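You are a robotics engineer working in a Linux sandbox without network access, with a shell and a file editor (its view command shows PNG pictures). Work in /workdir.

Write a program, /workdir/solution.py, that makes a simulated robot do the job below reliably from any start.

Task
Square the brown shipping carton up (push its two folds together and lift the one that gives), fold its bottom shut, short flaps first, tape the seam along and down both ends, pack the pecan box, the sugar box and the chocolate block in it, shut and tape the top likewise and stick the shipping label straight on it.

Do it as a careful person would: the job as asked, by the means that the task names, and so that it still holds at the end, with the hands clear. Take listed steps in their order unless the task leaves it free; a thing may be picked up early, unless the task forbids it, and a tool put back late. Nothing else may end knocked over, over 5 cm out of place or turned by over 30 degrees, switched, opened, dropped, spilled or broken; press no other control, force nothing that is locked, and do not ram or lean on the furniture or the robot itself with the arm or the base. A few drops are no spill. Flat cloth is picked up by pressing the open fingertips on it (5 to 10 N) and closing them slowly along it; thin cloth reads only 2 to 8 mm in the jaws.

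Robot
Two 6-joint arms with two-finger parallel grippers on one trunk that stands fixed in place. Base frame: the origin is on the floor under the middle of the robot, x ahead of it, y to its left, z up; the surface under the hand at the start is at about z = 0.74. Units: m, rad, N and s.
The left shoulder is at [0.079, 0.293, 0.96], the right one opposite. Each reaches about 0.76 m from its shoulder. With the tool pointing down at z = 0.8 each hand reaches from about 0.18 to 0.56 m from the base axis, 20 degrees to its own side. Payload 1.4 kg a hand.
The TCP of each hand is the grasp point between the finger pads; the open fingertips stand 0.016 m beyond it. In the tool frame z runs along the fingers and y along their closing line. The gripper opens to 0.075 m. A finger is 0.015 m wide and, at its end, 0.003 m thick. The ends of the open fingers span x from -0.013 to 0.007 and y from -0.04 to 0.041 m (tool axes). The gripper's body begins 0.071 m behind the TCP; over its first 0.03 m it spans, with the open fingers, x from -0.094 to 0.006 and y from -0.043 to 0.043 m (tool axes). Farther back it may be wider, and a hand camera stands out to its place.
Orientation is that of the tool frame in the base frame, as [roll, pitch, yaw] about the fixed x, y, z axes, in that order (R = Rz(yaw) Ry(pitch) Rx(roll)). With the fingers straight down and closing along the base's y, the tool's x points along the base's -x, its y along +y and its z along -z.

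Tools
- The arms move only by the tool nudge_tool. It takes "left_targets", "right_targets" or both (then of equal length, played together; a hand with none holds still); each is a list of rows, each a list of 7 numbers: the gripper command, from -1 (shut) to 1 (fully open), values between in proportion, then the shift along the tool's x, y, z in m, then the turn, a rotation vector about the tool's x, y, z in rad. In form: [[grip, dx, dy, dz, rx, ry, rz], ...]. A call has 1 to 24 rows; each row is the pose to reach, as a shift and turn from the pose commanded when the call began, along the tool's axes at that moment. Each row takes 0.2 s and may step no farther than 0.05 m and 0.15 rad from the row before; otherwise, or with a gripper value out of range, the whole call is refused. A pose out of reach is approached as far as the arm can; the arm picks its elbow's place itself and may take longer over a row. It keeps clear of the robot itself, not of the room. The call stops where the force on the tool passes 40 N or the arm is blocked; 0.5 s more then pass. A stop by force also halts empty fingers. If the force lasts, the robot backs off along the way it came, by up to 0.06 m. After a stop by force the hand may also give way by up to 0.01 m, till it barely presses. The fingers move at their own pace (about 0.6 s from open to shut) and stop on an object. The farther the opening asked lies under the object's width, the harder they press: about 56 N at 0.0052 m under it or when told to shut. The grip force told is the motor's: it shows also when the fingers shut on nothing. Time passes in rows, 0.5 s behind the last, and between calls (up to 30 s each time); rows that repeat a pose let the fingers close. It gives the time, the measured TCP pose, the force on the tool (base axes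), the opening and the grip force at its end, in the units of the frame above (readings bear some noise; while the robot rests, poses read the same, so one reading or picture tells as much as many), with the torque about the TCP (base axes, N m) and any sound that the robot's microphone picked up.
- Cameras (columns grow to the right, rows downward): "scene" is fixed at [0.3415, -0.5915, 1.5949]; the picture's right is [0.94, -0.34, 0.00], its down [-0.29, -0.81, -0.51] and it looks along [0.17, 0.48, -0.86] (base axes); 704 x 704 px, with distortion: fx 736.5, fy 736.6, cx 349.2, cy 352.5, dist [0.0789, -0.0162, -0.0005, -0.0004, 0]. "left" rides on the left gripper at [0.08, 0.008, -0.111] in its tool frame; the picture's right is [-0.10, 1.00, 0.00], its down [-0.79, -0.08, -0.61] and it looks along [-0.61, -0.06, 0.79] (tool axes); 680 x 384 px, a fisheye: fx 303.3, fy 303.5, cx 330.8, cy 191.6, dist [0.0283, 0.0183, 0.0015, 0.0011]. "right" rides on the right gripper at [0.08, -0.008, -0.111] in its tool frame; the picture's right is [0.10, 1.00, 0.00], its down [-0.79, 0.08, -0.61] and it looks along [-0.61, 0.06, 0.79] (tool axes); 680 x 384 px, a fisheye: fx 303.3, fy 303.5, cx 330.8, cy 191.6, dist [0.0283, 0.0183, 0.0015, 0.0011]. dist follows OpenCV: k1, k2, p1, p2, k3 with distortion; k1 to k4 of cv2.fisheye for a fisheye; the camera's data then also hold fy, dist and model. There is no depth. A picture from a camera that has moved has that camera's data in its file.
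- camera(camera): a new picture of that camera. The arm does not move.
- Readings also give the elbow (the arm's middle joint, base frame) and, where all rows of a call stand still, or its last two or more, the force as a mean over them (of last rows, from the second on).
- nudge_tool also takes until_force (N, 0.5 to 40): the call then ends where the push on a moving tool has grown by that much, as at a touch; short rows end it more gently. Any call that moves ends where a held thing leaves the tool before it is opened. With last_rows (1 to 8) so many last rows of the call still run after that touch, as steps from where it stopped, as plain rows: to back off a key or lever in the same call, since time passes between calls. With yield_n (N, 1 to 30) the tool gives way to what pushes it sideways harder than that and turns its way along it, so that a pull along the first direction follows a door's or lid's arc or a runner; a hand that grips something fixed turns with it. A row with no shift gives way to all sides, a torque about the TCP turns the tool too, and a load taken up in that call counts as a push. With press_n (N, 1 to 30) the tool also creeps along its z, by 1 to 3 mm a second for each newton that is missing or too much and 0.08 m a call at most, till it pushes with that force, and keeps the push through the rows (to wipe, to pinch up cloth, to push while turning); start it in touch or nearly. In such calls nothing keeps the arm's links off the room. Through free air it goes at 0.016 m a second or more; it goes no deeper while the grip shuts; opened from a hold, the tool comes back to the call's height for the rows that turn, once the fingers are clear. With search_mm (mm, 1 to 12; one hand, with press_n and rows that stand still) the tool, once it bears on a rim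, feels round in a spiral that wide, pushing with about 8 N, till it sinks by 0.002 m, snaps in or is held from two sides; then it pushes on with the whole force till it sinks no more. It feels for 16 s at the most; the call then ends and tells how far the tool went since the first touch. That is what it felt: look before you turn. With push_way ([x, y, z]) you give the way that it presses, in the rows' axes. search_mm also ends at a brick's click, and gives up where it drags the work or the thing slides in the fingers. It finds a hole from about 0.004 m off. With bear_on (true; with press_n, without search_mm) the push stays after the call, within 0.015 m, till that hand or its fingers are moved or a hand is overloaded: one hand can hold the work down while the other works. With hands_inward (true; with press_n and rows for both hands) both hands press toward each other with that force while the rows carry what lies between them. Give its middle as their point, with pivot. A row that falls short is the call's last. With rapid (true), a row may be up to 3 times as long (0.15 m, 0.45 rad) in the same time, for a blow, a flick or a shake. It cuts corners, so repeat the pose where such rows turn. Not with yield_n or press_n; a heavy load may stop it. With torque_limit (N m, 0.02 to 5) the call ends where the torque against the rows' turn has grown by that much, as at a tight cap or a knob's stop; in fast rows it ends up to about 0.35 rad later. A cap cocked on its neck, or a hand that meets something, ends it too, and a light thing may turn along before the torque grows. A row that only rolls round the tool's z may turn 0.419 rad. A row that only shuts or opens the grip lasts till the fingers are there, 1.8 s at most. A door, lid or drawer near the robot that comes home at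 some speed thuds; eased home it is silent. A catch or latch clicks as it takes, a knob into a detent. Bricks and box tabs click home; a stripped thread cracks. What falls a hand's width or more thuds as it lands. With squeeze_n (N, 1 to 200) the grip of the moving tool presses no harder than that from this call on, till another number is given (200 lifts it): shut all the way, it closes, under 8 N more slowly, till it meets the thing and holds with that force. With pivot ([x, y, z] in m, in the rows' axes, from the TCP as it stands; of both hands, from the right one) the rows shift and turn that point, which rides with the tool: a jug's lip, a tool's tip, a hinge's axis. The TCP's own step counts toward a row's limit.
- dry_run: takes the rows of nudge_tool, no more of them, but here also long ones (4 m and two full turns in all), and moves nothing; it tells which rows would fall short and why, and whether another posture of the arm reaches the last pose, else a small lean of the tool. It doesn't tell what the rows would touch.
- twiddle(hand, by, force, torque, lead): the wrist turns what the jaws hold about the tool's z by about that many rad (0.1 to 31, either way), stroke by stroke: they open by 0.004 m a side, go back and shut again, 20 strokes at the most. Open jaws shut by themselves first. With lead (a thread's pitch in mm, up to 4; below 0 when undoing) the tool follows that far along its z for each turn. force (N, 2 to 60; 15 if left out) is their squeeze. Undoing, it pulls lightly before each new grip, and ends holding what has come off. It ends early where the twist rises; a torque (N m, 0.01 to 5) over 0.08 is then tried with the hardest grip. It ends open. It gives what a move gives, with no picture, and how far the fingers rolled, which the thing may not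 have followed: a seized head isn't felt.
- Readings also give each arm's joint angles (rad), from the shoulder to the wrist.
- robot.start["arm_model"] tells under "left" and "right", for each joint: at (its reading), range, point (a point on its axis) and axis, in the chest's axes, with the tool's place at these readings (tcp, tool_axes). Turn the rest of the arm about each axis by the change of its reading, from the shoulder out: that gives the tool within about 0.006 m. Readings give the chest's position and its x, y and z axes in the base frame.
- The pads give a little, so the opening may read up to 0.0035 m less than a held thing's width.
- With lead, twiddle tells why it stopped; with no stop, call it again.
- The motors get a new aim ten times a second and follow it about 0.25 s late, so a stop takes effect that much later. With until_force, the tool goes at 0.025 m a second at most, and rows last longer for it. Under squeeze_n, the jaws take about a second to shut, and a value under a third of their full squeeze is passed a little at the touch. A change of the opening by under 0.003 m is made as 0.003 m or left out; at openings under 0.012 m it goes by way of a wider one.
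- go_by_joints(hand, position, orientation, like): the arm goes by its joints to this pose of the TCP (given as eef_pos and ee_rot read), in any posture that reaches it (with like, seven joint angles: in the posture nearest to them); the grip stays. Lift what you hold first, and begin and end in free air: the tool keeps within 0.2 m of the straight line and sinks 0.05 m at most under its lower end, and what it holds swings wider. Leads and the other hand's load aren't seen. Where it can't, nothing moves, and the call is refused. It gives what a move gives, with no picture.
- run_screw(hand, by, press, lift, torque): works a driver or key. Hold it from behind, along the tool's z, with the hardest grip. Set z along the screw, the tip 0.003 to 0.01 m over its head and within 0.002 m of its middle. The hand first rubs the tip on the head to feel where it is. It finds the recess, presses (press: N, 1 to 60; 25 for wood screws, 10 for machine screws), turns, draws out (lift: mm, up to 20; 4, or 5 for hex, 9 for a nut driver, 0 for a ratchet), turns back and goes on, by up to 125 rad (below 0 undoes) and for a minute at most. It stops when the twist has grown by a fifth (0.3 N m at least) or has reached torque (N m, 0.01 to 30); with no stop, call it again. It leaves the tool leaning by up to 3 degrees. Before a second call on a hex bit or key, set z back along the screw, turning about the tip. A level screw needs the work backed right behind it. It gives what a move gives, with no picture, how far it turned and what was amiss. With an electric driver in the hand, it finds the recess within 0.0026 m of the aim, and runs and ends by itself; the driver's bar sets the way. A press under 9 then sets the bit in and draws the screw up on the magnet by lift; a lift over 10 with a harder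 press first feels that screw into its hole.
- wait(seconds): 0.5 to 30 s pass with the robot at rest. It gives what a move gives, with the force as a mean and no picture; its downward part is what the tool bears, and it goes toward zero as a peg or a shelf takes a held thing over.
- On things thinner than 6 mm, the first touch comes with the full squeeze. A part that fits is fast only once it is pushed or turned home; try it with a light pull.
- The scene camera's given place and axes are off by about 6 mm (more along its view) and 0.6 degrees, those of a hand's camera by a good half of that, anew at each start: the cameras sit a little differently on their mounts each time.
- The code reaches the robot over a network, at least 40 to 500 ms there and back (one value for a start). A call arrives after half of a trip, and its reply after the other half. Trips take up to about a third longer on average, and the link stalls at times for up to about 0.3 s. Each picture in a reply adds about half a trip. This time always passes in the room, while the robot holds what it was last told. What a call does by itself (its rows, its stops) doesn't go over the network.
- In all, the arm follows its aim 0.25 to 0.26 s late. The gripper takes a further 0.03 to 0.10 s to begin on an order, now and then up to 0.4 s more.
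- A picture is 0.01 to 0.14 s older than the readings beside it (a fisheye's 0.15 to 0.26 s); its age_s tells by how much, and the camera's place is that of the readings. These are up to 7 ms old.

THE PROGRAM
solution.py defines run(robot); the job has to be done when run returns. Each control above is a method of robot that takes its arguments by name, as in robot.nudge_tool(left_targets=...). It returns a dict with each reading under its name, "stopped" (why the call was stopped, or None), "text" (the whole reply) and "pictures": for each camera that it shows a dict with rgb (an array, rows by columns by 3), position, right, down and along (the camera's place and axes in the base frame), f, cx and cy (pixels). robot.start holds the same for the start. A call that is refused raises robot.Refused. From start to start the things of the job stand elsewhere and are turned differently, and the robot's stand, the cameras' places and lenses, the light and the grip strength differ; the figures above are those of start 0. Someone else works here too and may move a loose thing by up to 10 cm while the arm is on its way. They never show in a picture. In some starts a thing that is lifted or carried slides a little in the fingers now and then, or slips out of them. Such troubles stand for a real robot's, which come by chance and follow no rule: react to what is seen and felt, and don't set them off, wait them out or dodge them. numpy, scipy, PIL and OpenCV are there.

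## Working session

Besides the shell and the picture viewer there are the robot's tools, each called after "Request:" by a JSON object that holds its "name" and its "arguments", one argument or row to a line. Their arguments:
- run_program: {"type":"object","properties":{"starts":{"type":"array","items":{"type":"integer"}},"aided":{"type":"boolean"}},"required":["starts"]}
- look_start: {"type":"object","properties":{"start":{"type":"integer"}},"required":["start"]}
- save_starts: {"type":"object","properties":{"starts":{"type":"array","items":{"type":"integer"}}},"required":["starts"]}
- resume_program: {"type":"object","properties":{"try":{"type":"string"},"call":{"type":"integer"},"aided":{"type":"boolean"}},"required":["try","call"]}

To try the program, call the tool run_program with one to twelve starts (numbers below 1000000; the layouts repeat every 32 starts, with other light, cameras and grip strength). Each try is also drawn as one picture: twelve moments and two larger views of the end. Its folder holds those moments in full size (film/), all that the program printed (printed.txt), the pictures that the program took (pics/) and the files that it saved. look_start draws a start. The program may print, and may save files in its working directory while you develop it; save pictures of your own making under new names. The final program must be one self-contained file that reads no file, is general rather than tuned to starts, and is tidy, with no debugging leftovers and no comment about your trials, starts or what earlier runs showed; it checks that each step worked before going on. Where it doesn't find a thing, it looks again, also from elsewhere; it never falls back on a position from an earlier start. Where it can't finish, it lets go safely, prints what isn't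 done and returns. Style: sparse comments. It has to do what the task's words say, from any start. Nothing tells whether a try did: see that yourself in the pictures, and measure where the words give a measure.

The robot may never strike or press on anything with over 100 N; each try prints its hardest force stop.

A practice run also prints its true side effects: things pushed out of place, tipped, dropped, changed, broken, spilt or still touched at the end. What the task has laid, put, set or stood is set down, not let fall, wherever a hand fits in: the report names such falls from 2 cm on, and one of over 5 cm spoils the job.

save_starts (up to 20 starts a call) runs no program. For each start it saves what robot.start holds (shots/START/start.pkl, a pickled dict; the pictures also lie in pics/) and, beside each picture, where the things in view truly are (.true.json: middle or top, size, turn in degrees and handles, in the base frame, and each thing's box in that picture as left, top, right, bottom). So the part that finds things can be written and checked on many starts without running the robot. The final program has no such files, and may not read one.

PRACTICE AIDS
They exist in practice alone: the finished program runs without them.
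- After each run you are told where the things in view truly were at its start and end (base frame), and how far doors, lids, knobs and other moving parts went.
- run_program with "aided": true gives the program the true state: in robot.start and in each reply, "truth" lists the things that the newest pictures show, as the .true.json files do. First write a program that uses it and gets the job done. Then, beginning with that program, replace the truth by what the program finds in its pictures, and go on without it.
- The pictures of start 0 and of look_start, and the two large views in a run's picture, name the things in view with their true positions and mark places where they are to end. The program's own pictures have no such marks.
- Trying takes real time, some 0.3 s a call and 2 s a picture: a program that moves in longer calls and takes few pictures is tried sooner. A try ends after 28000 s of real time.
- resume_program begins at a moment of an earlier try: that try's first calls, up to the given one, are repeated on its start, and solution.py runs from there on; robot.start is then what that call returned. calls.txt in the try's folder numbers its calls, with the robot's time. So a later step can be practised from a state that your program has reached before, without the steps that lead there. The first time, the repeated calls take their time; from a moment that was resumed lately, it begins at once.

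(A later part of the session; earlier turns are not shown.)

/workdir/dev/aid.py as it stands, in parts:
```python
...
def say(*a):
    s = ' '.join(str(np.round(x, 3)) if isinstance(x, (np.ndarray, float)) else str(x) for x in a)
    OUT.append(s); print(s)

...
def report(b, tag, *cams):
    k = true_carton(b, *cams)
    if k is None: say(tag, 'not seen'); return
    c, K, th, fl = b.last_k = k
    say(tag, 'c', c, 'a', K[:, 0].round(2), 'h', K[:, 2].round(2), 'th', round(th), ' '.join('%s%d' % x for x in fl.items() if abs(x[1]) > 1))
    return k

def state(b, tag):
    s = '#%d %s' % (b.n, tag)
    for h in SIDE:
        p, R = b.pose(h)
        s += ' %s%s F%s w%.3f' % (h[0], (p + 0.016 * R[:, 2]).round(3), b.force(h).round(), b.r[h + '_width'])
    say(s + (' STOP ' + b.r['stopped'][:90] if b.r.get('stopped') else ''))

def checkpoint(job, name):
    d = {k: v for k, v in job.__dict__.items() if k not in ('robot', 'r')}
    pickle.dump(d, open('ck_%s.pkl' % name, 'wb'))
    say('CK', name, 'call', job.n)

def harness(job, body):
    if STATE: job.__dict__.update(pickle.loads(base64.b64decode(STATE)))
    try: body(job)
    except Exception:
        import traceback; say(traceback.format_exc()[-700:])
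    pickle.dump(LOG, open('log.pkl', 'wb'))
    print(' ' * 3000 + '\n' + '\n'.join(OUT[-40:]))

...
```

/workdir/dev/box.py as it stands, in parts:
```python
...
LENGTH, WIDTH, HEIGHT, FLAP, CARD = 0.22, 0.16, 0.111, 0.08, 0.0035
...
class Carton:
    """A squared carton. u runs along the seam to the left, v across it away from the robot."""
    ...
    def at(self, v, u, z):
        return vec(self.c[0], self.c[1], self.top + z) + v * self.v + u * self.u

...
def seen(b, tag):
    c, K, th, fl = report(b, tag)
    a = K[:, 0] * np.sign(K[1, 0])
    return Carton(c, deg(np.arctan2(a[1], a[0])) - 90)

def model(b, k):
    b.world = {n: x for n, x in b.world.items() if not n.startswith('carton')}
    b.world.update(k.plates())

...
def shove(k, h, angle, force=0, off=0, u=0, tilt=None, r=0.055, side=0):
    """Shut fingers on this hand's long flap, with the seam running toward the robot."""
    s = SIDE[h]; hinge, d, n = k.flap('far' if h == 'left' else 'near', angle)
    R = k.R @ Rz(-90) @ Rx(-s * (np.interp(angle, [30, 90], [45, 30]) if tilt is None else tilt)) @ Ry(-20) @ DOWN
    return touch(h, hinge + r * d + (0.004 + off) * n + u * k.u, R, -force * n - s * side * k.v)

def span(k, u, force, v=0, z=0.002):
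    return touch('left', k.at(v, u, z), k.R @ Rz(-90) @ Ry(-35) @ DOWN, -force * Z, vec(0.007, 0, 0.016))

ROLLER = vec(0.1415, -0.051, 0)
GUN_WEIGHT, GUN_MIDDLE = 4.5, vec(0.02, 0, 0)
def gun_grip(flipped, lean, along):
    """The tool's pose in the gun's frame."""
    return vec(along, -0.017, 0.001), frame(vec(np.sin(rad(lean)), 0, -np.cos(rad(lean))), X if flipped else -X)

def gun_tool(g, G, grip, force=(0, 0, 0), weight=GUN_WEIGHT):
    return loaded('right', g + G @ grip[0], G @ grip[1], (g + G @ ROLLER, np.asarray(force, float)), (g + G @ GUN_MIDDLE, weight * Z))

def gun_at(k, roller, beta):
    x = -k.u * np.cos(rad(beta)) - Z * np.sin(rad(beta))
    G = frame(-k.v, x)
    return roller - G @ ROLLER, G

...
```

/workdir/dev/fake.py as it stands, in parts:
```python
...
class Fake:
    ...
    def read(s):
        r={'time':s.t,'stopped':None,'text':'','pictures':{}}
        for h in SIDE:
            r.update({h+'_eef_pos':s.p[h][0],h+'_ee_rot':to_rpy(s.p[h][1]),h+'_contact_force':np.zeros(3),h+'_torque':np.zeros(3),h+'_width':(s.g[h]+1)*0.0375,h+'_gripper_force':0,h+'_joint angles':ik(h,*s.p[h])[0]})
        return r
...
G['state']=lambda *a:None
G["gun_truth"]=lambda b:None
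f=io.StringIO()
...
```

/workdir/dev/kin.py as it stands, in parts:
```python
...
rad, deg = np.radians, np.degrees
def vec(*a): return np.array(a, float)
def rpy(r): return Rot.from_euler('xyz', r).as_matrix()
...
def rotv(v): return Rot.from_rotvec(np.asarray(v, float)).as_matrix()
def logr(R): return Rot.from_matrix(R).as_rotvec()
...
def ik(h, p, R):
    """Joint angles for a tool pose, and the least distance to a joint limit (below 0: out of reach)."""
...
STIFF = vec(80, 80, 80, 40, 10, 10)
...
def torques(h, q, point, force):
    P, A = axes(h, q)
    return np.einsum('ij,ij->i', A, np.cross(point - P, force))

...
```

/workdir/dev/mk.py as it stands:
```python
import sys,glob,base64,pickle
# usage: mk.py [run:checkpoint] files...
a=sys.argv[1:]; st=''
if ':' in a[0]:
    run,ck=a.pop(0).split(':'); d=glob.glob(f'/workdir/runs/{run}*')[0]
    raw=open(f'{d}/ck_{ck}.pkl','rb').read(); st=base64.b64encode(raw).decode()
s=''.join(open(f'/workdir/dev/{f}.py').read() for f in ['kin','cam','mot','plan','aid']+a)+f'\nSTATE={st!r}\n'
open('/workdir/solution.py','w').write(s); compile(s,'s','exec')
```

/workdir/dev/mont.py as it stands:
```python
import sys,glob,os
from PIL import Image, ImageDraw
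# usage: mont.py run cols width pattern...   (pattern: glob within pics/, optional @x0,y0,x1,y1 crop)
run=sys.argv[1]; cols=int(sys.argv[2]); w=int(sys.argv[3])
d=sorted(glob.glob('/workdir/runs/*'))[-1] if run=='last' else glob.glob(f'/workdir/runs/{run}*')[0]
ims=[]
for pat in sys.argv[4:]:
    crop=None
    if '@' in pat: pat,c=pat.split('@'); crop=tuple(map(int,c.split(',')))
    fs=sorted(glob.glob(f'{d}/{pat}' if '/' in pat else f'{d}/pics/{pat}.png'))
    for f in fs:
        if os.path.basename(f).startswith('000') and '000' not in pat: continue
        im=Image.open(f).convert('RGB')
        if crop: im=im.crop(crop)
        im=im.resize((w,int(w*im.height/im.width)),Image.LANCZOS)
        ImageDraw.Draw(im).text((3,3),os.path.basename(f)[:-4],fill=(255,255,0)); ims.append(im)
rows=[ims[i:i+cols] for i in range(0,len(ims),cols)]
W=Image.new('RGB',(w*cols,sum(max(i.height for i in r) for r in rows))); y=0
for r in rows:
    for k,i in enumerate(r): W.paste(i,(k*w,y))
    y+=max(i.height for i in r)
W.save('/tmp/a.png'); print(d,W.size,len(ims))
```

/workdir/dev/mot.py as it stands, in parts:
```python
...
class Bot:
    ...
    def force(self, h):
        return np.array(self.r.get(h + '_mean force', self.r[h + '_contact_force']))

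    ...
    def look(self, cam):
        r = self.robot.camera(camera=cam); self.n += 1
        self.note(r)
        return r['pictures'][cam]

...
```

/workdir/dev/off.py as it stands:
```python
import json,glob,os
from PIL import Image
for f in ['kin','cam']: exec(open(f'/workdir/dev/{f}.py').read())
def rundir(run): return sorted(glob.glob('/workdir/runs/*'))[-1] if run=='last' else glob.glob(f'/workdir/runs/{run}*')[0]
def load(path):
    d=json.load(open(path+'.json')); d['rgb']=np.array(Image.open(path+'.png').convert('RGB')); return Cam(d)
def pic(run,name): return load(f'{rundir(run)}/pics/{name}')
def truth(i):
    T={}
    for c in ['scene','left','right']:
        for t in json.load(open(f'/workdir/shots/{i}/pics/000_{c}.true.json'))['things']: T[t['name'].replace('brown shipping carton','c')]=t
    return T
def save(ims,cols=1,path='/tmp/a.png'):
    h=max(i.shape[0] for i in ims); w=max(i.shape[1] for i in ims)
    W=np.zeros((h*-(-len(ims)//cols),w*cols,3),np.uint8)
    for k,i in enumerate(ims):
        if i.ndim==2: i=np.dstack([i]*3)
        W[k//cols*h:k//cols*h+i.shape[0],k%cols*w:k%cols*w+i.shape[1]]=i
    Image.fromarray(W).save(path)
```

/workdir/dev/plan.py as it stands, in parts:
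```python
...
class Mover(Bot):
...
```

View /tmp/a.png

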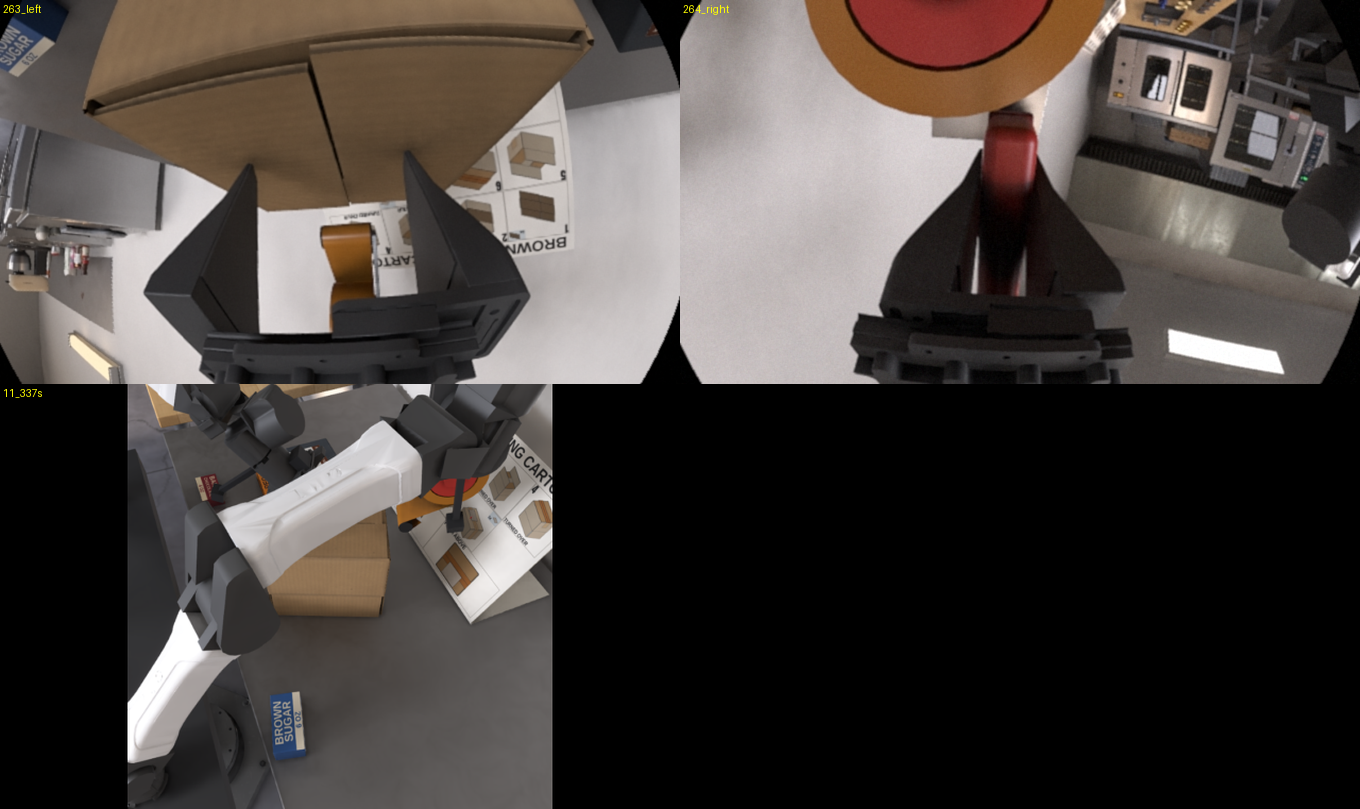

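```bash
cd /workdir; cat > dev/tp.py <<'E'
def roller_truth(b,k,tag):
    for c in ('left','scene','right'):
        b.truth={}; b.look(c); t=b.truth.get('red tape gun')
        if t: break
    else: return None,None
    g=vec(*t['centre']); d=vec(*t['handles'][0])-g
    beta=deg(np.arctan2(d[2],d@k.u)+np.arctan2(0.017,0.0935)); side=deg(np.arcsin(d@k.v/0.095))
    G=gun_at(k,g,beta)[1]; r=g+G@ROLLER-k.at(0,0,0)-k.v*np.sin(rad(side))*0.14
    extra=[n for n in b.truth if 'tape' in n and 'gun' not in n]
    say('  ',tag,'roller v%.3f u%.3f z%.3f beta %.0f side %.0f tilt %s'%(r@k.v,r@k.u,r[2],beta,side,t['tilt']),'F',b.force('right').round(),*[str(b.truth[n]) for n in extra],*[str(b.r[x]) for x in b.r if 'sound' in x or 'hear' in x or 'micro' in x],b.r['stopped'] or '')
    return vec(r@k.v,r@k.u,r[2]),beta
class Taper:
    def __init__(s,b,k): s.b,s.k=b,k; s.f=gun_grip(True,10,-0.05); s.corr=getattr(b,'corr',np.zeros(4))
    def pose(s,u,z,beta,fu=0,fz=0):
        k=s.k; c=s.corr
        return gun_tool(*gun_at(k,k.at(c[0],u+c[1],z+c[2]),beta+c[3]),s.f,fu*k.u+fz*Z)
    def go(s,*ways,step=0.012,tag=None):
        ok=s.b.go('right',*[s.pose(*w) for w in ways],step=step,turn=0.08)
        return roller_truth(s.b,s.k,tag or str(ways[-1]))
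    def fix(s,*w):
        r,beta=s.go(w)
        if r is not None: s.corr=s.b.corr=s.corr+vec(-r[0],w[0]-r[1],w[1]-r[2],w[2]-beta)
E
cat > dev/e18.py <<'E'
def body(b):
    k=seen(b,'start'); k.angles.update(left=90,right=90,near=90,far=90); model(b,k); T=Taper(b,k)
    E=0.1135+0.012
    T.fix(-0.15,0.0,85); T.fix(-0.15,-0.045,85); say(T.corr)
    T.go((-E,-0.045,85,2)); T.go((-E,-0.045,85,5)); report(b,'wall','scene'); checkpoint(b,'wall')
    T.go((-E,-0.025,85,4,2)); T.go((-E,0.0,80,3,3)); report(b,'edge','scene')
    T.go((-E+0.004,0.011,75,4,-2),(-0.11,0.0155,70,4,-5)); T.go((-0.09,0.0155,65,4,-6)); report(b,'top','scene'); state(b,'top')
    checkpoint(b,'top')
    T.go((-0.06,0.0155,65,4,-6)); report(b,'top','scene')
def run(robot): harness(Mover(robot),body)
E
sed -i 's/G\["gun_truth"\]=lambda b:None/G["gun_truth"]=lambda *a:None; G["roller_truth"]=lambda *a:(None,None)/' dev/fake.py
python3 dev/mk.py 038:gun box tp e18 && python3 dev/fake.py
```

```text
[0. 0. 0. 0.]
CK wall call 223
CK top call 227
```

Request:
{"name": "resume_program", "arguments": {
  "try": "038_start27",
  "call": 219,
  "aided": true
}}

```text
start 27: the program ran to its end; ended at 353 s after 23 calls; force stops 0; side effects: kit carton back bottom is still touched; kit carton front bottom is still touched; kit tape gun is still touched; picture: runs/039_start27/film.png
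truly, at the start (base frame, m): brown shipping carton middle [0.425, 0.1, 0.742], turned -90.0 degrees; pecan box middle [0.436, 0.316, 0.762], turned 87.0 degrees; brown shipping carton inside top [0.375, 0.1, 0.823], turned -90.0 degrees; sugar box middle [0.275, -0.273, 0.762], turned 75.0 degrees; chocolate block middle [0.29, 0.36, 0.753], turned -92.0 degrees; shipping label middle [0.518, 0.31, 0.815], turned -90.0 degrees; brown shipping carton back bottom flap middle [0.329, -0.06, 0.751], turned to 0.0 degrees (shut 90.0, open 0.0); brown shipping carton right bottom flap middle [0.333, -0.09, 0.745], turned to -0.0 degrees (shut 90.0, open 0.0); brown shipping carton left bottom flap middle [0.333, 0.13, 0.748], turned to 0.0 degrees (shut 90.0, open 0.0); brown shipping carton back wall middle [0.425, -0.06, 0.751], turned to 178.0 degrees (shut 90.0, open 0.0); brown shipping carton front bottom flap middle [0.329, 0.1, 0.742], turned to 0.0 degrees (shut 90.0, open 0.0); brown shipping carton left wall middle [0.425, 0.13, 0.748], turned to 2.0 degrees (shut 90.0, open 0.0); label feeder middle [0.544, 0.31, 0.777], turned -90.0 degrees; brown shipping carton right wall middle [0.425, -0.09, 0.745], turned to 2.0 degrees (shut 90.0, open 0.0); brown shipping carton left top flap middle [0.517, 0.13, 0.748], turned to 0.0 degrees (shut 90.0, open 0.0); brown shipping carton back top flap middle [0.521, -0.06, 0.751], turned to 0.0 degrees (shut 90.0, open 0.0)
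truly, at the end (base frame, m): brown shipping carton middle [0.425, -0.08, 0.876], turned -24.0 degrees; pecan box middle [0.436, 0.316, 0.762], turned 87.0 degrees; brown shipping carton inside top [0.457, -0.005, 0.926], turned -24.0 degrees; sugar box middle [0.275, -0.273, 0.762], turned 75.0 degrees; chocolate block middle [0.29, 0.36, 0.753], turned -92.0 degrees; shipping label middle [0.518, 0.31, 0.815], turned -90.0 degrees; brown shipping carton left bottom flap middle [0.39, 0.026, 0.925], turned to 93.5 degrees (shut 90.0, open 0.0); brown shipping carton front bottom flap middle [0.441, -0.043, 0.932], turned to 90.3 degrees (shut 90.0, open 0.0); brown shipping carton back bottom flap middle [0.468, 0.035, 0.931], turned to 90.4 degrees (shut 90.0, open 0.0); red tape gun middle [0.498, -0.003, 1.095], turned -16.0 degrees; brown shipping carton left wall middle [0.352, 0.041, 0.876], turned to 92.2 degrees (shut 90.0, open 0.0); brown shipping carton right bottom flap middle [0.519, -0.034, 0.927], turned to 91.3 degrees (shut 90.0, open 0.0); brown shipping carton back wall middle [0.484, 0.072, 0.876], turned to 87.8 degrees (shut 90.0, open 0.0); brown shipping carton right wall middle [0.557, -0.049, 0.876], turned to 92.2 degrees (shut 90.0, open 0.0); brown shipping carton left top flap middle [0.352, 0.041, 0.784], turned to -0.0 degrees (shut 90.0, open 0.0); brown shipping carton front top flap middle [0.425, -0.079, 0.78], turned to 2.2 degrees (shut 90.0, open 0.0)
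truly, parts that move: brown shipping carton back bottom flap turns from 90 (shut) to 0 (open) degrees: 0 at the start, 0 to 90.4 on the way, 90.4 at the end; brown shipping carton right bottom flap turns from 90 (shut) to 0 (open) degrees: -0 at the start, -0 to 91.3 on the way, 91.3 at the end; brown shipping carton left bottom flap turns from 90 (shut) to 0 (open) degrees: 0 at the start, 0 to 93.6 on the way, 93.5 at the end; brown shipping carton back wall turns from 90 (shut) to 0 (open) degrees: 178 at the start, 87.8 to 178 on the way, 87.8 at the end; brown shipping carton front bottom flap turns from 90 (shut) to 0 (open) degrees: 0 at the start, 0 to 90.3 on the way, 90.3 at the end; brown shipping carton left wall turns from 90 (shut) to 0 (open) degrees: 2 at the start, 2 to 92.2 on the way, 92.2 at the end; brown shipping carton right wall turns from 90 (shut) to 0 (open) degrees: 2 at the start, 2 to 92.2 on the way, 92.2 at the end; brown shipping carton left top flap turns from 90 (shut) to 0 (open) degrees: 0 at the start, 0 to 0 on the way, -0 at the end
                                                                                                                                                                                                                                                                                                                                                                                                                                                                                                                                                                                                                                                                                                                                                                                                                                                                                                                                                                                                        
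start c [ 0.454 -0.004  0.876] a [-0.92  0.4   0.  ] h [-0. -0. -1.] th 92 bb90 fb90 ft2 lb94 rb91
   (-0.15, 0.0, 85) roller v-0.003 u-0.140 z-0.020 beta 90 side 0 tilt 89 F [ 3.  2. -3.] 
   (-0.15, -0.045, 85) roller v-0.001 u-0.149 z-0.054 beta 86 side 0 tilt 89 F [ 2.  0. -3.] 
[ 0.005 -0.011  0.029 -5.369]
   (-0.1255, -0.045, 85, 2) roller v0.004 u-0.126 z-0.039 beta 84 side -0 tilt 90 F [ 4. -1. -4.] 
   (-0.1255, -0.045, 85, 5) roller v0.011 u-0.126 z-0.034 beta 84 side -2 tilt 91 F [ 4. -1. -2.] 
wall c [ 0.454 -0.004  0.876] a [-0.92  0.4   0.  ] h [-0. -0. -1.] th 92 bb90 fb90 ft2 lb94 rb91
CK wall call 229
   (-0.1255, -0.025, 85, 4, 2) roller v0.012 u-0.125 z-0.006 beta 83 side -2 tilt 91 F [ 2. -1. -5.] 
   (-0.1255, 0.0, 80, 3, 3) roller v0.016 u-0.100 z0.016 beta 81 side -2 tilt 91 F [ 2.  0. -4.] 
edge c [ 0.454 -0.004  0.876] a [-0.92  0.4   0.  ] h [-0. -0. -1.] th 92 bb90 fb90 ft2 lb94 rb91
   (-0.11, 0.0155, 70, 4, -5) roller v0.024 u-0.073 z0.013 beta 74 side -3 tilt 90 F [-0. -0.  2.] rip 
   (-0.09, 0.0155, 65, 4, -6) roller v0.028 u-0.065 z0.013 beta 67 side -4 tilt 91 F [-2.  0.  1.] 
top c [ 0.454 -0.004  0.876] a [-0.92  0.4   0.  ] h [-0. -0. -1.] th 92 bb90 fb90 ft2 lb94 rb91
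#239 top l[0.428 0.012 0.928] F[0. 1. 9.] w0.075 r[0.478 0.015 1.148] F[-2.  0.  1.] w0.022
CK top call 239
   (-0.06, 0.0155, 65, 4, -6) roller v0.028 u-0.049 z0.013 beta 67 side -4 tilt 90 F [ 2. -0.  1.] 
top c [ 0.454 -0.004  0.876] a [-0.92  0.4   0.  ] h [-0. -0. -1.] th 92 bb90 fb90 ft2 lb94 rb91
```

```bash
cd /workdir; python3 dev/mont.py 039 3 500 '*_left@130,20,550,340'
```

```text
/workdir/runs/039_start27 (1500, 1140) 9
```

View /tmp/a.png

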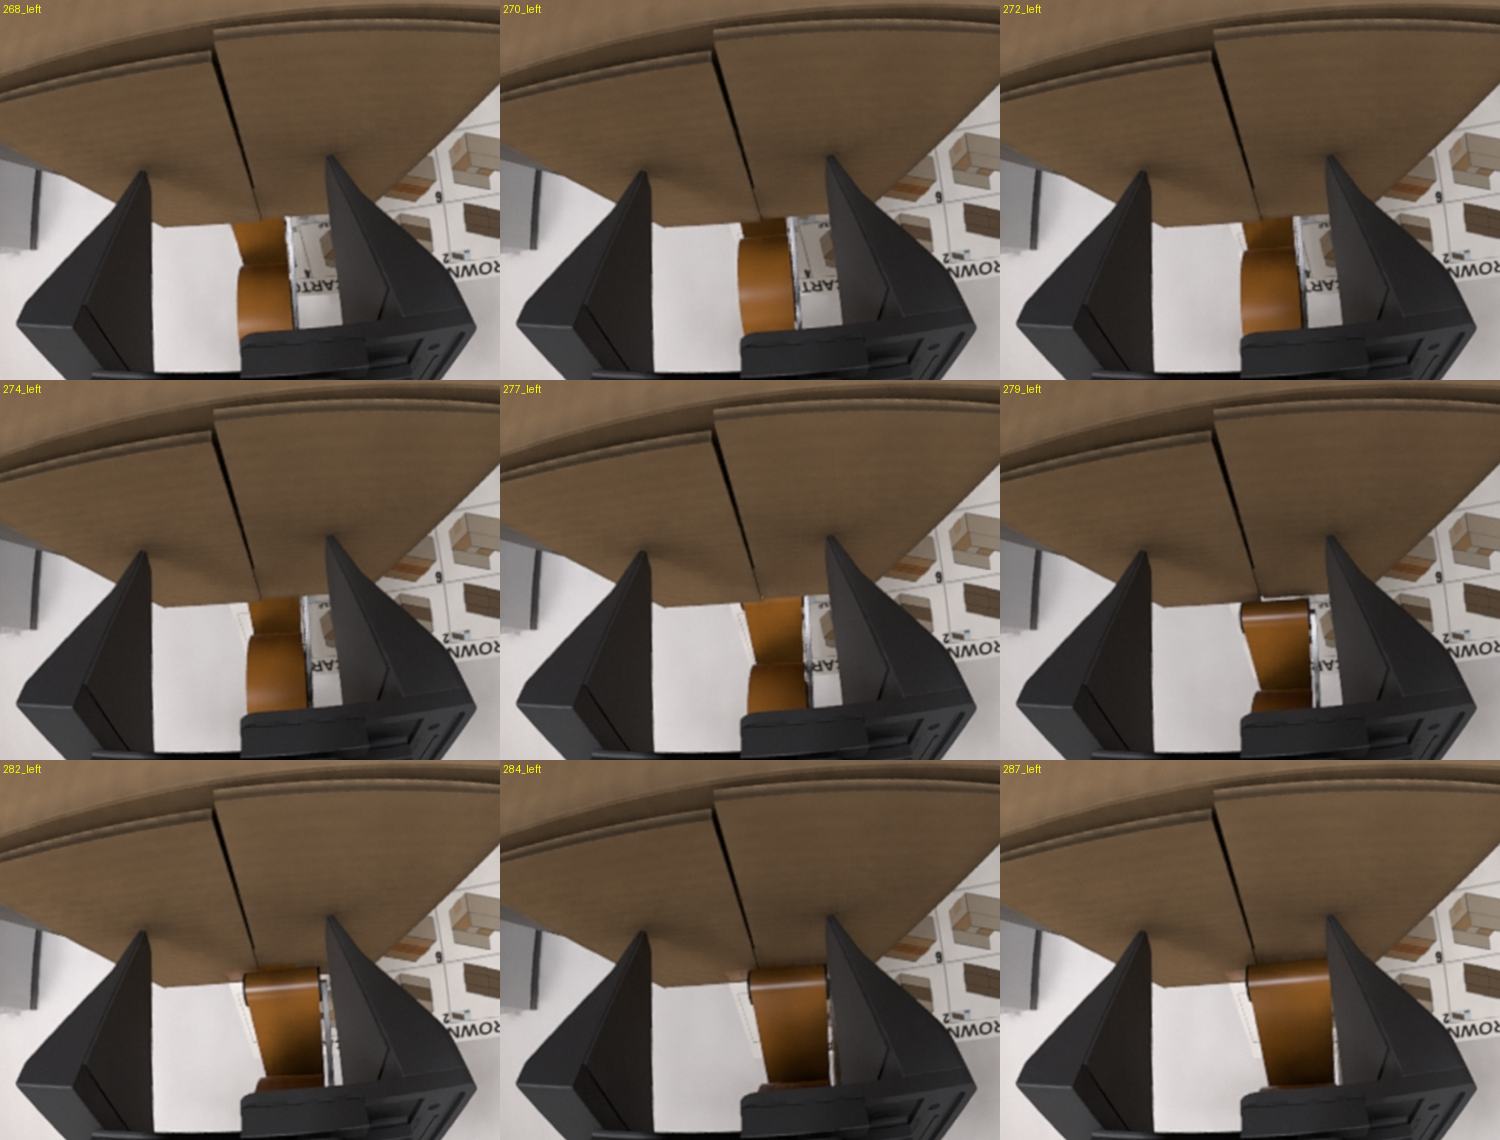

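```bash
cd /workdir; cat > /tmp/t2.py <<'E'
import sys
exec(open('/workdir/dev/off.py').read())
for f in ['mot','plan','box']: exec(open(f'/workdir/dev/{f}.py').read())
k=Carton([0.454,-0.004,0.876],66.5); f=gun_grip(True,10,-0.05)
for run in sys.argv[1:]:
  for cmd,r in pickle.load(open(rundir(run)+'/log.pkl','rb')):
    p,R=np.array(r['right_eef_pos']),rpy(r['right_ee_rot']); G=R@f[1].T; g=p-G@f[0]; ro=g+G@ROLLER
    q=ik('right',p,R)[0]; dq=ik('right',*cmd['right'][:2])[0]-q
    J=np.column_stack([torques('right',q,ro,e) for e in (k.v,k.u,Z)])
    tau=dq*STIFF-torques('right',q,g+G@GUN_MIDDLE,4.5*Z)
    W=1/vec(0.6,0.8,0.8,0.3,0.06,0.06)
    F=np.linalg.lstsq(J*W[:,None],tau*W,rcond=None)[0]
    d=ro-k.at(0,0,0)
    print('vuz',np.round([d@k.v,d@k.u,d[2]],3),'beta %.0f side %.0f roll %.0f'%(deg(np.arctan2(-G[2,0],-G[:,0]@k.u)),-deg(G[:,0]@k.v),deg(G[:,1]@k.v)),'F',F.round(1),'res',(tau-J@F).round(2))
print(q,(J.T@(J/STIFF[:,None])*1000).round(1))
E
python3 /tmp/t2.py 038 039; python3 - <<'E'
import pickle
L=pickle.load(open('/workdir/runs/039_start27/log.pkl','rb'))
print([ (k,v) for k,v in L[-3][1].items() if 'rip' in str(v)])
E
```

```text
vuz [-0.053 -0.101  0.177] beta 149 side -29 roll -34 F [-0.8 -0.   0.1] res [ 0.45 -0.08 -0.77 -0.86 -0.02 -0.03]
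vuz [-0.01  -0.141  0.036] beta 87 side 1 roll -0 F [ 3.6 -0.8  1. ] res [-0.65  0.87  0.86 -1.01  0.08  0.12]
vuz [-0.009 -0.142 -0.009] beta 88 side 2 roll -0 F [ 3.6 -0.9  1.9] res [-0.76  0.12  2.76 -1.38  0.09  0.13]
vuz [-0.006 -0.15  -0.038] beta 83 side 2 roll -0 F [ 2.7 -0.9  2. ] res [-0.42 -0.08  2.5  -1.33  0.08  0.11]
vuz [ 0.    -0.124 -0.023] beta 82 side 1 roll 0 F [2.1 1.  0.9] res [-0.5   0.24  1.27 -0.76  0.04  0.06]
vuz [ 0.007 -0.121 -0.018] beta 82 side -0 roll 1 F [ 1.   3.4 -0.5] res [-0.06 -0.39  0.21  0.35 -0.05 -0.06]
vuz [ 0.006 -0.123  0.009] beta 81 side -0 roll 1 F [1.3 2.6 1. ] res [-0.21 -0.05  1.11 -0.55  0.04  0.05]
vuz [ 0.007 -0.1    0.032] beta 79 side -1 roll 3 F [ 1.9 -0.1  2.1] res [-0.39  0.3   1.42 -1.08  0.07  0.1 ]
vuz [ 0.013 -0.071  0.029] beta 72 side -1 roll 4 F [ 0.   0.2 -4.6] res [ 0.05 -0.28  0.57 -0.11  0.01  0.  ]
vuz [ 0.017 -0.061  0.03 ] beta 66 side -2 roll 3 F [-0.6  0.5 -5.9] res [ 0.56 -0.73 -0.04  0.69 -0.03 -0.06]
vuz [ 0.017 -0.043  0.03 ] beta 66 side -2 roll 4 F [-3.3  1.1 -4.5] res [ 2.84 -2.24  2.43  0.07  0.05 -0.02]
[ 0.5004  0.0479  1.7397 -0.0229  0.9233 -0.5507] [[ 3.6  2.   2.7]
 [ 2.  12.5 -3.3]
 [ 2.7 -3.3  8.2]]
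[('heard', 'rip')]
```

```bash
cd /workdir; python3 dev/mont.py 039 2 700 '27[5]_scene@250,100,600,450' '28[0-9]_scene@250,100,600,450'; grep -n "heard\|rip" runs/039_start27/calls.txt | head
```

```text
/workdir/runs/039_start27 (1400, 1400) 4
```

View /tmp/a.png

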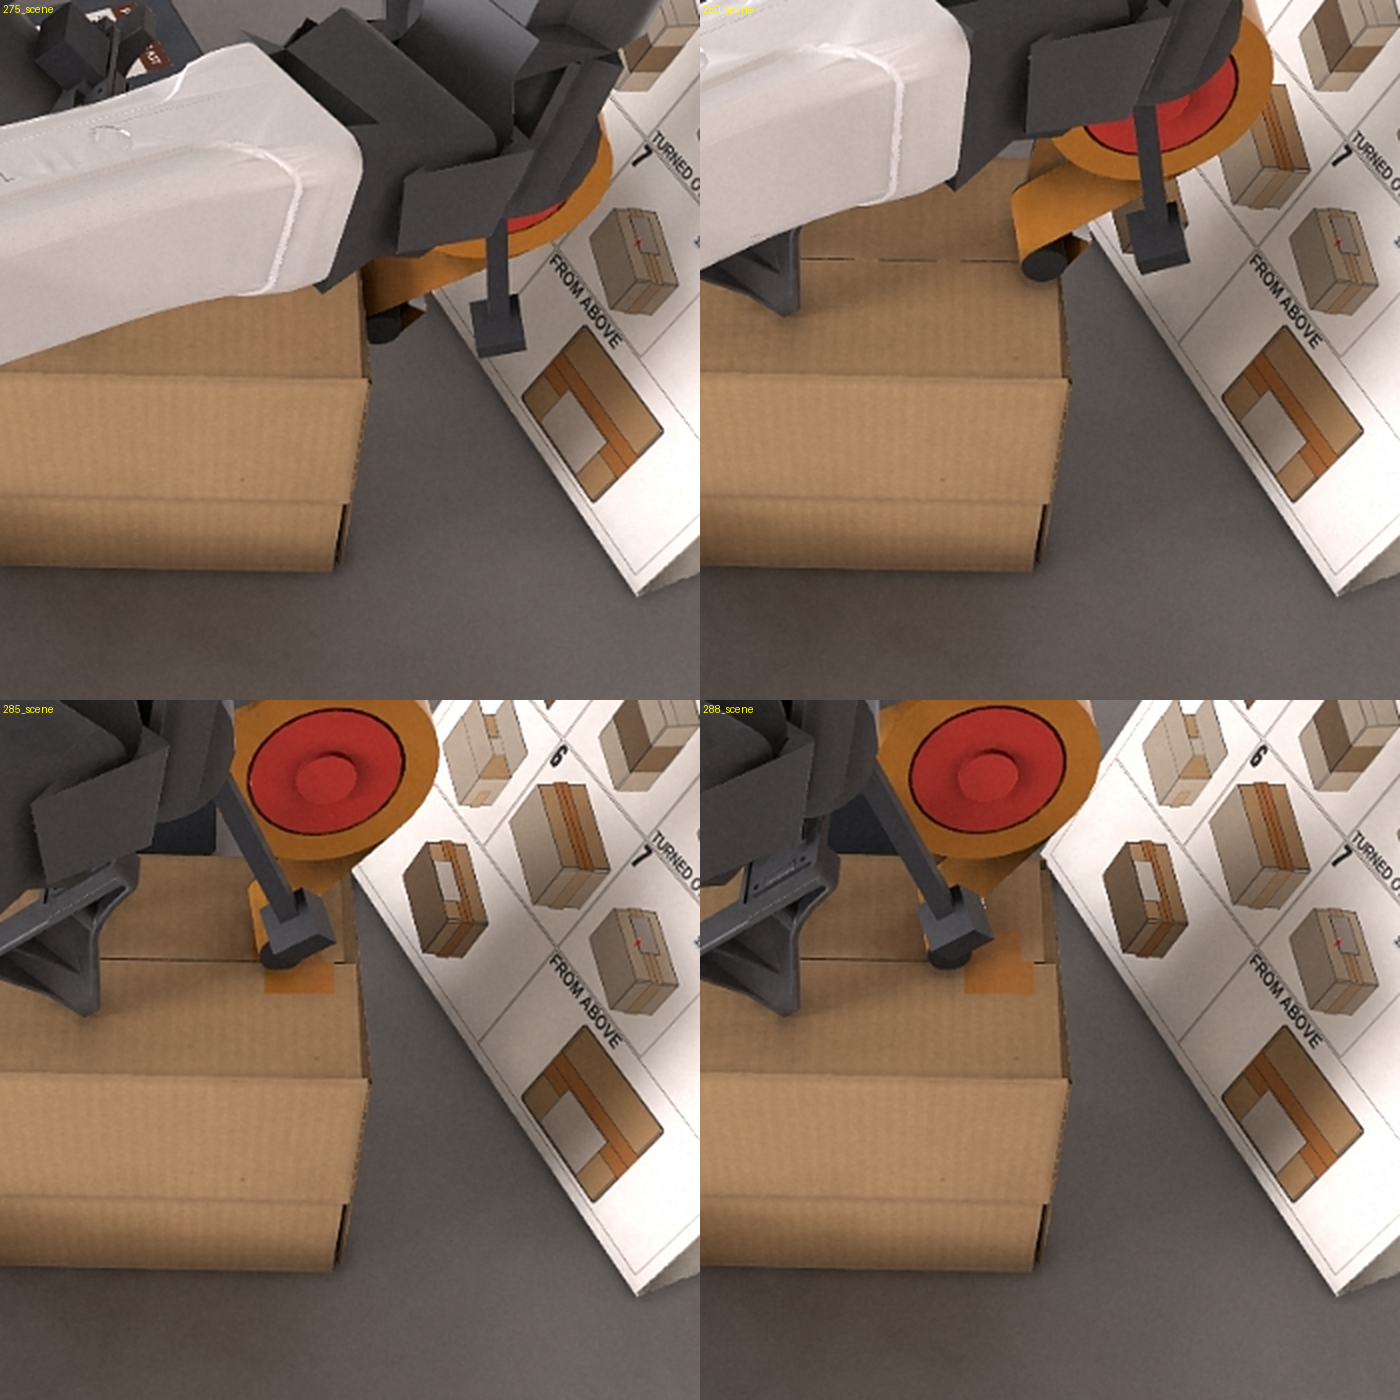

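```bash
cd /workdir; cat > dev/tp.py <<'E'
END, RIM = LENGTH / 2 + CARD + 0.012, 0.0135
def roller_truth(b,k,tag=''):
    for c in ('scene','left','right'):
        b.truth={}; b.look(c); t=b.truth.get('red tape gun')
        if t: break
    else: return None,None
    g=vec(*t['centre']); d=vec(*t['handles'][0])-g
    beta=deg(np.arctan2(d[2],d@k.u)+np.arctan2(0.017,0.0935)); side=deg(np.arcsin(d@k.v/0.095))
    G=gun_at(k,g,beta)[1]; r=g+G@ROLLER-k.at(0,0,0)-k.v*np.sin(rad(side))*0.14
    say('    true v%.3f u%.3f z%.3f b%.0f s%.0f'%(r@k.v,r@k.u,r[2],beta,side))
    return vec(r@k.v,r@k.u,r[2]),beta
class Taper:
    def __init__(s,b,k):
        s.b,s.k=b,k; s.f=gun_grip(True,10,-0.05); s.S=b.__dict__.setdefault('taper',dict(bias=np.zeros(3),shift=np.zeros(3),spin=np.zeros(3)))
    def now(s):
        p,R=s.b.pose('right'); G=R@s.f[1].T
        return s.k.R.T@(p+G@(ROLLER-s.f[0])-s.k.at(0,0,0))+s.S['bias'],G
    def pose(s,u,z,beta,fu=0,fz=0):
        k,S=s.k,s.S; r=k.at(*(vec(0,u,z)+S['shift']-S['bias']))
        G=rotv(S['spin'])@gun_at(k,r,beta)[1]
        return gun_tool(r-G@ROLLER,G,s.f,fu*k.u+fz*Z,weight=3.5)
    def go(s,u,z,beta,fu=0,fz=0,free=(1,1,1),gain=0.6):
        b=s.b; b.go('right',s.pose(u,z,beta,fu,fz),step=0.012,turn=0.06)
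        r,G=s.now(); e=vec(0,u,z)-r; w=logr(gun_at(s.k,r,beta)[1]@G.T)
        s.S['shift']+=gain*e*free; s.S['spin']+=gain*w
        say('#%d'%b.n,(u,z,beta,fu,fz),'e',(-e*1000).round().astype(int),deg(s.k.R.T@-w).round().astype(int),b.r.get('heard') or '',b.r['stopped'] or '')
        return r
E
cat > dev/e18.py <<'E'
def body(b):
    k=seen(b,'start'); k.angles.update(left=90,right=90,near=90,far=90); model(b,k); T=Taper(b,k); T.S['bias']=vec(0.006,-0.002,-0.016)
    b.go('left',span(k,0.03,17))
    T.go(-0.145,0,85); T.go(-0.145,-0.045,85); T.go(-0.14,-0.045,85); roller_truth(b,k)
    W=(1,0,1); P=(1,1,0)
    for f in (2,4.5,7): T.go(-END,-0.045,85,f,free=W)
    roller_truth(b,k); report(b,'wall','scene'); checkpoint(b,'wall')
    for z in (-0.03,-0.015): T.go(-END,z,85,7,1.5,free=W)
    T.go(-END,-0.005,85,1.5,1.5,free=W); roller_truth(b,k)
    T.go(-END+0.003,RIM+0.002,80,1,1.5,free=(1,0,0)); T.go(-0.107,RIM,75,2,-1,free=(1,0,0))
    for f in (3,6): T.go(-0.107,RIM,70,1,-f,free=P)
    for u in (-0.095,-0.08): T.go(u,RIM,65,2,-6,free=P)
    roller_truth(b,k); b.look('left'); report(b,'top','scene'); checkpoint(b,'top')
    b.go('left',span(k,0.04,0,z=0.02),(*span(k,0.04,0,v=0.05,z=0.03),-1),shove(k,'left',90,off=0.02,r=0.025,tilt=35),shove(k,'left',90,15,r=0.025,tilt=35),step=0.015)
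    state(b,'aside'); report(b,'aside','scene'); checkpoint(b,'aside')
    for u in np.arange(-0.06,0.101,0.02): T.go(round(u,3),RIM,round(np.interp(u,[-0.08,0.1],[65,45])),2,-6,free=P)
    roller_truth(b,k); b.look('left'); report(b,'end','scene'); checkpoint(b,'end')
def run(robot): harness(Mover(robot),body)
E
python3 dev/mk.py 038:gun box tp e18 && python3 dev/fake.py | grep -v '^#'
```

```text
CK wall call 226
CK top call 236
CK aside call 237
CK end call 247
```

Request:
{"name": "resume_program", "arguments": {
  "try": "038_start27",
  "call": 219,
  "aided": true
}}

```text
start 27: the program ran to its end; ended at 368 s after 38 calls; force stops 0; side effects: kit carton front bottom is still touched; kit tape gun is still touched; picture: runs/040_start27/film.png
truly, at the start (base frame, m): brown shipping carton middle [0.425, 0.1, 0.742], turned -90.0 degrees; pecan box middle [0.436, 0.316, 0.762], turned 87.0 degrees; brown shipping carton inside top [0.375, 0.1, 0.823], turned -90.0 degrees; sugar box middle [0.275, -0.273, 0.762], turned 75.0 degrees; chocolate block middle [0.29, 0.36, 0.753], turned -92.0 degrees; shipping label middle [0.518, 0.31, 0.815], turned -90.0 degrees; brown shipping carton back bottom flap middle [0.329, -0.06, 0.751], turned to 0.0 degrees (shut 90.0, open 0.0); brown shipping carton right bottom flap middle [0.333, -0.09, 0.745], turned to -0.0 degrees (shut 90.0, open 0.0); brown shipping carton left bottom flap middle [0.333, 0.13, 0.748], turned to 0.0 degrees (shut 90.0, open 0.0); brown shipping carton back wall middle [0.425, -0.06, 0.751], turned to 178.0 degrees (shut 90.0, open 0.0); brown shipping carton front bottom flap middle [0.329, 0.1, 0.742], turned to 0.0 degrees (shut 90.0, open 0.0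); brown shipping carton left wall middle [0.425, 0.13, 0.748], turned to 2.0 degrees (shut 90.0, open 0.0); label feeder middle [0.544, 0.31, 0.777], turned -90.0 degrees; brown shipping carton right wall middle [0.425, -0.09, 0.745], turned to 2.0 degrees (shut 90.0, open 0.0); brown shipping carton left top flap middle [0.517, 0.13, 0.748], turned to 0.0 degrees (shut 90.0, open 0.0); brown shipping carton back top flap middle [0.521, -0.06, 0.751], turned to 0.0 degrees (shut 90.0, open 0.0)
truly, at the end (base frame, m): brown shipping carton middle [0.424, -0.084, 0.876], turned -24.0 degrees; pecan box middle [0.436, 0.316, 0.762], turned 87.0 degrees; brown shipping carton inside top [0.457, -0.009, 0.926], turned -24.0 degrees; sugar box middle [0.275, -0.273, 0.762], turned 75.0 degrees; chocolate block middle [0.29, 0.36, 0.753], turned -92.0 degrees; shipping label middle [0.518, 0.31, 0.815], turned -90.0 degrees; brown shipping carton left bottom flap middle [0.389, 0.023, 0.926], turned to 93.5 degrees (shut 90.0, open 0.0); brown shipping carton back bottom flap middle [0.467, 0.032, 0.932], turned to 90.3 degrees (shut 90.0, open 0.0); brown shipping carton front bottom flap middle [0.44, -0.046, 0.932], turned to 90.3 degrees (shut 90.0, open 0.0); red tape gun middle [0.523, -0.032, 1.095], turned -19.0 degrees; brown shipping carton left wall middle [0.351, 0.038, 0.876], turned to 92.2 degrees (shut 90.0, open 0.0); brown shipping carton right bottom flap middle [0.518, -0.037, 0.927], turned to 91.3 degrees (shut 90.0, open 0.0); brown shipping carton back wall middle [0.484, 0.069, 0.876], turned to 87.8 degrees (shut 90.0, open 0.0); brown shipping carton right wall middle [0.556, -0.052, 0.876], turned to 92.2 degrees (shut 90.0, open 0.0); brown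 shipping carton left top flap middle [0.351, 0.037, 0.784], turned to -0.0 degrees (shut 90.0, open 0.0); brown shipping carton front top flap middle [0.425, -0.081, 0.78], turned to 3.9 degrees (shut 90.0, open 0.0)
truly, parts that move: brown shipping carton back bottom flap turns from 90 (shut) to 0 (open) degrees: 0 at the start, 0 to 90.4 on the way, 90.3 at the end; brown shipping carton right bottom flap turns from 90 (shut) to 0 (open) degrees: -0 at the start, -0 to 91.3 on the way, 91.3 at the end; brown shipping carton left bottom flap turns from 90 (shut) to 0 (open) degrees: 0 at the start, 0 to 93.6 on the way, 93.5 at the end; brown shipping carton back wall turns from 90 (shut) to 0 (open) degrees: 178 at the start, 87.7 to 178 on the way, 87.8 at the end; brown shipping carton front bottom flap turns from 90 (shut) to 0 (open) degrees: 0 at the start, 0 to 90.3 on the way, 90.3 at the end; brown shipping carton left wall turns from 90 (shut) to 0 (open) degrees: 2 at the start, 2 to 92.3 on the way, 92.2 at the end; brown shipping carton right wall turns from 90 (shut) to 0 (open) degrees: 2 at the start, 2 to 92.3 on the way, 92.2 at the end; brown shipping carton left top flap turns from 90 (shut) to 0 (open) degrees: 0 at the start, 0 to 0 on the way, -0 at the end
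                                                                                                                  
start c [ 0.454 -0.004  0.876] a [-0.92  0.4   0.  ] h [-0. -0. -1.] th 92 bb90 fb90 ft2 lb94 rb91
#222 (-0.145, 0, 85, 0, 0) e [-11  12 -15] [ 3  2 -1]  
#223 (-0.145, -0.045, 85, 0, 0) e [-5  7 -9] [2 1 0]  
#224 (-0.14, -0.045, 85, 0, 0) e [ 0 -1 -2] [0 0 0]  
    true v-0.001 u-0.140 z-0.041 b87 s-2
#226 (-0.1255, -0.045, 85, 2, 0) e [3 0 3] [ 0 -1  0]  
#227 (-0.1255, -0.045, 85, 4.5, 0) e [6 2 4] [ 0 -1  1]  
#228 (-0.1255, -0.045, 85, 7, 0) e [9 5 4] [ 0 -1  1] rip 
    true v0.008 u-0.124 z-0.035 b86 s-3
wall c [ 0.453 -0.007  0.876] a [-0.92  0.4   0.  ] h [-0. -0. -1.] th 92 bb90 fb90 ft4 lb94 rb91
CK wall call 230
#231 (-0.1255, -0.03, 85, 7, 1.5) e [7 4 7] [-1 -1  1]  
#232 (-0.1255, -0.015, 85, 7, 1.5) e [6 4 7] [-1 -1  1] rip 
#233 (-0.1255, -0.005, 85, 1.5, 1.5) e [-5  2  4] [-1  0  0]  
    true v-0.004 u-0.122 z0.006 b86 s-2
#235 (-0.1225, 0.0155, 80, 1, 1.5) e [-9  6 -7] [1 1 0]  
#236 (-0.107, 0.0135, 75, 2, -1) e [ 3 13 -4] [1 0 1]  
#237 (-0.107, 0.0135, 70, 1, -3) e [ 0  8 -3] [0 0 0] rip 
#238 (-0.107, 0.0135, 70, 1, -6) e [ 3  6 -6] [0 0 0]  
#239 (-0.095, 0.0135, 65, 2, -6) e [ 7 -2 -4] [ 0 -1  0]  
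#240 (-0.08, 0.0135, 65, 2, -6) e [ 5 -6 -4] [-1 -1  0] rip 
    true v0.006 u-0.089 z0.014 b65 s-2
top c [ 0.453 -0.008  0.876] a [-0.92  0.4   0.  ] h [-0. -0. -1.] th 92 bb90 fb90 ft4 lb94 rb91
CK top call 243
#244 aside l[0.424 0.011 0.931] F[1. 0. 1.] w0.075 r[ 0.488 -0.005  1.142] F[ 1. -0.  2.] w0.022
aside c [ 0.454 -0.007  0.876] a [-0.92  0.4   0.  ] h [-0. -0. -1.] th 92 bb90 fb90 ft4 lb94 rb91
CK aside call 245
#246 (np.float64(-0.06), 0.0135, 63, 2, -6) e [  6 -26  -4] [ 1 -1  0]  
#247 (np.float64(-0.04), 0.0135, 61, 2, -6) e [  6 -46  -4] [ 3 -1  0]  
#248 (np.float64(-0.02), 0.0135, 58, 2, -6) e [  6 -66  -4] [ 6 -1  0]  
#249 (np.float64(0.0), 0.0135, 56, 2, -6) e [  6 -86  -4] [ 8 -1  0]  
#250 (np.float64(0.02), 0.0135, 54, 2, -6) e [   6 -105   -4] [10 -1  0]  
#251 (np.float64(0.04), 0.0135, 52, 2, -6) e [   6 -125   -4] [12 -1  0]  
#252 (np.float64(0.06), 0.0135, 49, 2, -6) e [   6 -145   -4] [15 -1  0]  
#253 (np.float64(0.08), 0.0135, 47, 2, -6) e [   6 -165   -4] [17 -1  0]  
#254 (np.float64(0.1), 0.0135, 45, 2, -6) e [   6 -185   -4] [19 -1  0]  
    true v0.008 u-0.088 z0.014 b65 s-3
end c [ 0.454 -0.007  0.876] a [-0.92  0.4   0.  ] h [-0. -0. -1.] th 92 bb90 fb90 ft4 lb94 rb91
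CK end call 257
```

```bash
cd /workdir; python3 - <<'E'
import pickle
L=pickle.load(open('/workdir/runs/040_start27/log.pkl','rb'))
for c,r in L[-12:-7]:
    print(r['time'],{k:v for k,v in r.items() if not k.startswith(('left_','right_','chest','time'))})
E
python3 dev/mont.py 040 2 700 'film/11*' '*_left'
```

```text
355.2 {'stopped': None, "right joints allow a turn about the tool's z of": [2.618, -0.698]}
356.2 {'stopped': None, "right joints allow a turn about the tool's z of": [2.618, -0.698], 'heard': 'rip'}
358.9 {'stopped': None, 'left hand out of reach, approached as far as the arm can': 'row 6 (row 6: the arm would meet the other arm; short by 0.015 m and 0.035 rad)', "left joints allow a turn about the tool's z of": [0.0, -1.745]}
360.0 {'stopped': None, 'right hand out of reach, approached as far as the arm can': 'row 1 (row 1: the arm would meet the other arm; short by 0.01 m and 0.017 rad)', "right joints allow a turn about the tool's z of": [2.618, 0.0]}
360.9 {'stopped': None, 'right hand out of reach, approached as far as the arm can': 'row 1 (row 1: the arm would meet the other arm; short by 0.011 m and 0.017 rad)', "right joints allow a turn about the tool's z of": [2.618, 0.0]}
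/workdir/runs/040_start27 (1400, 832) 3
```

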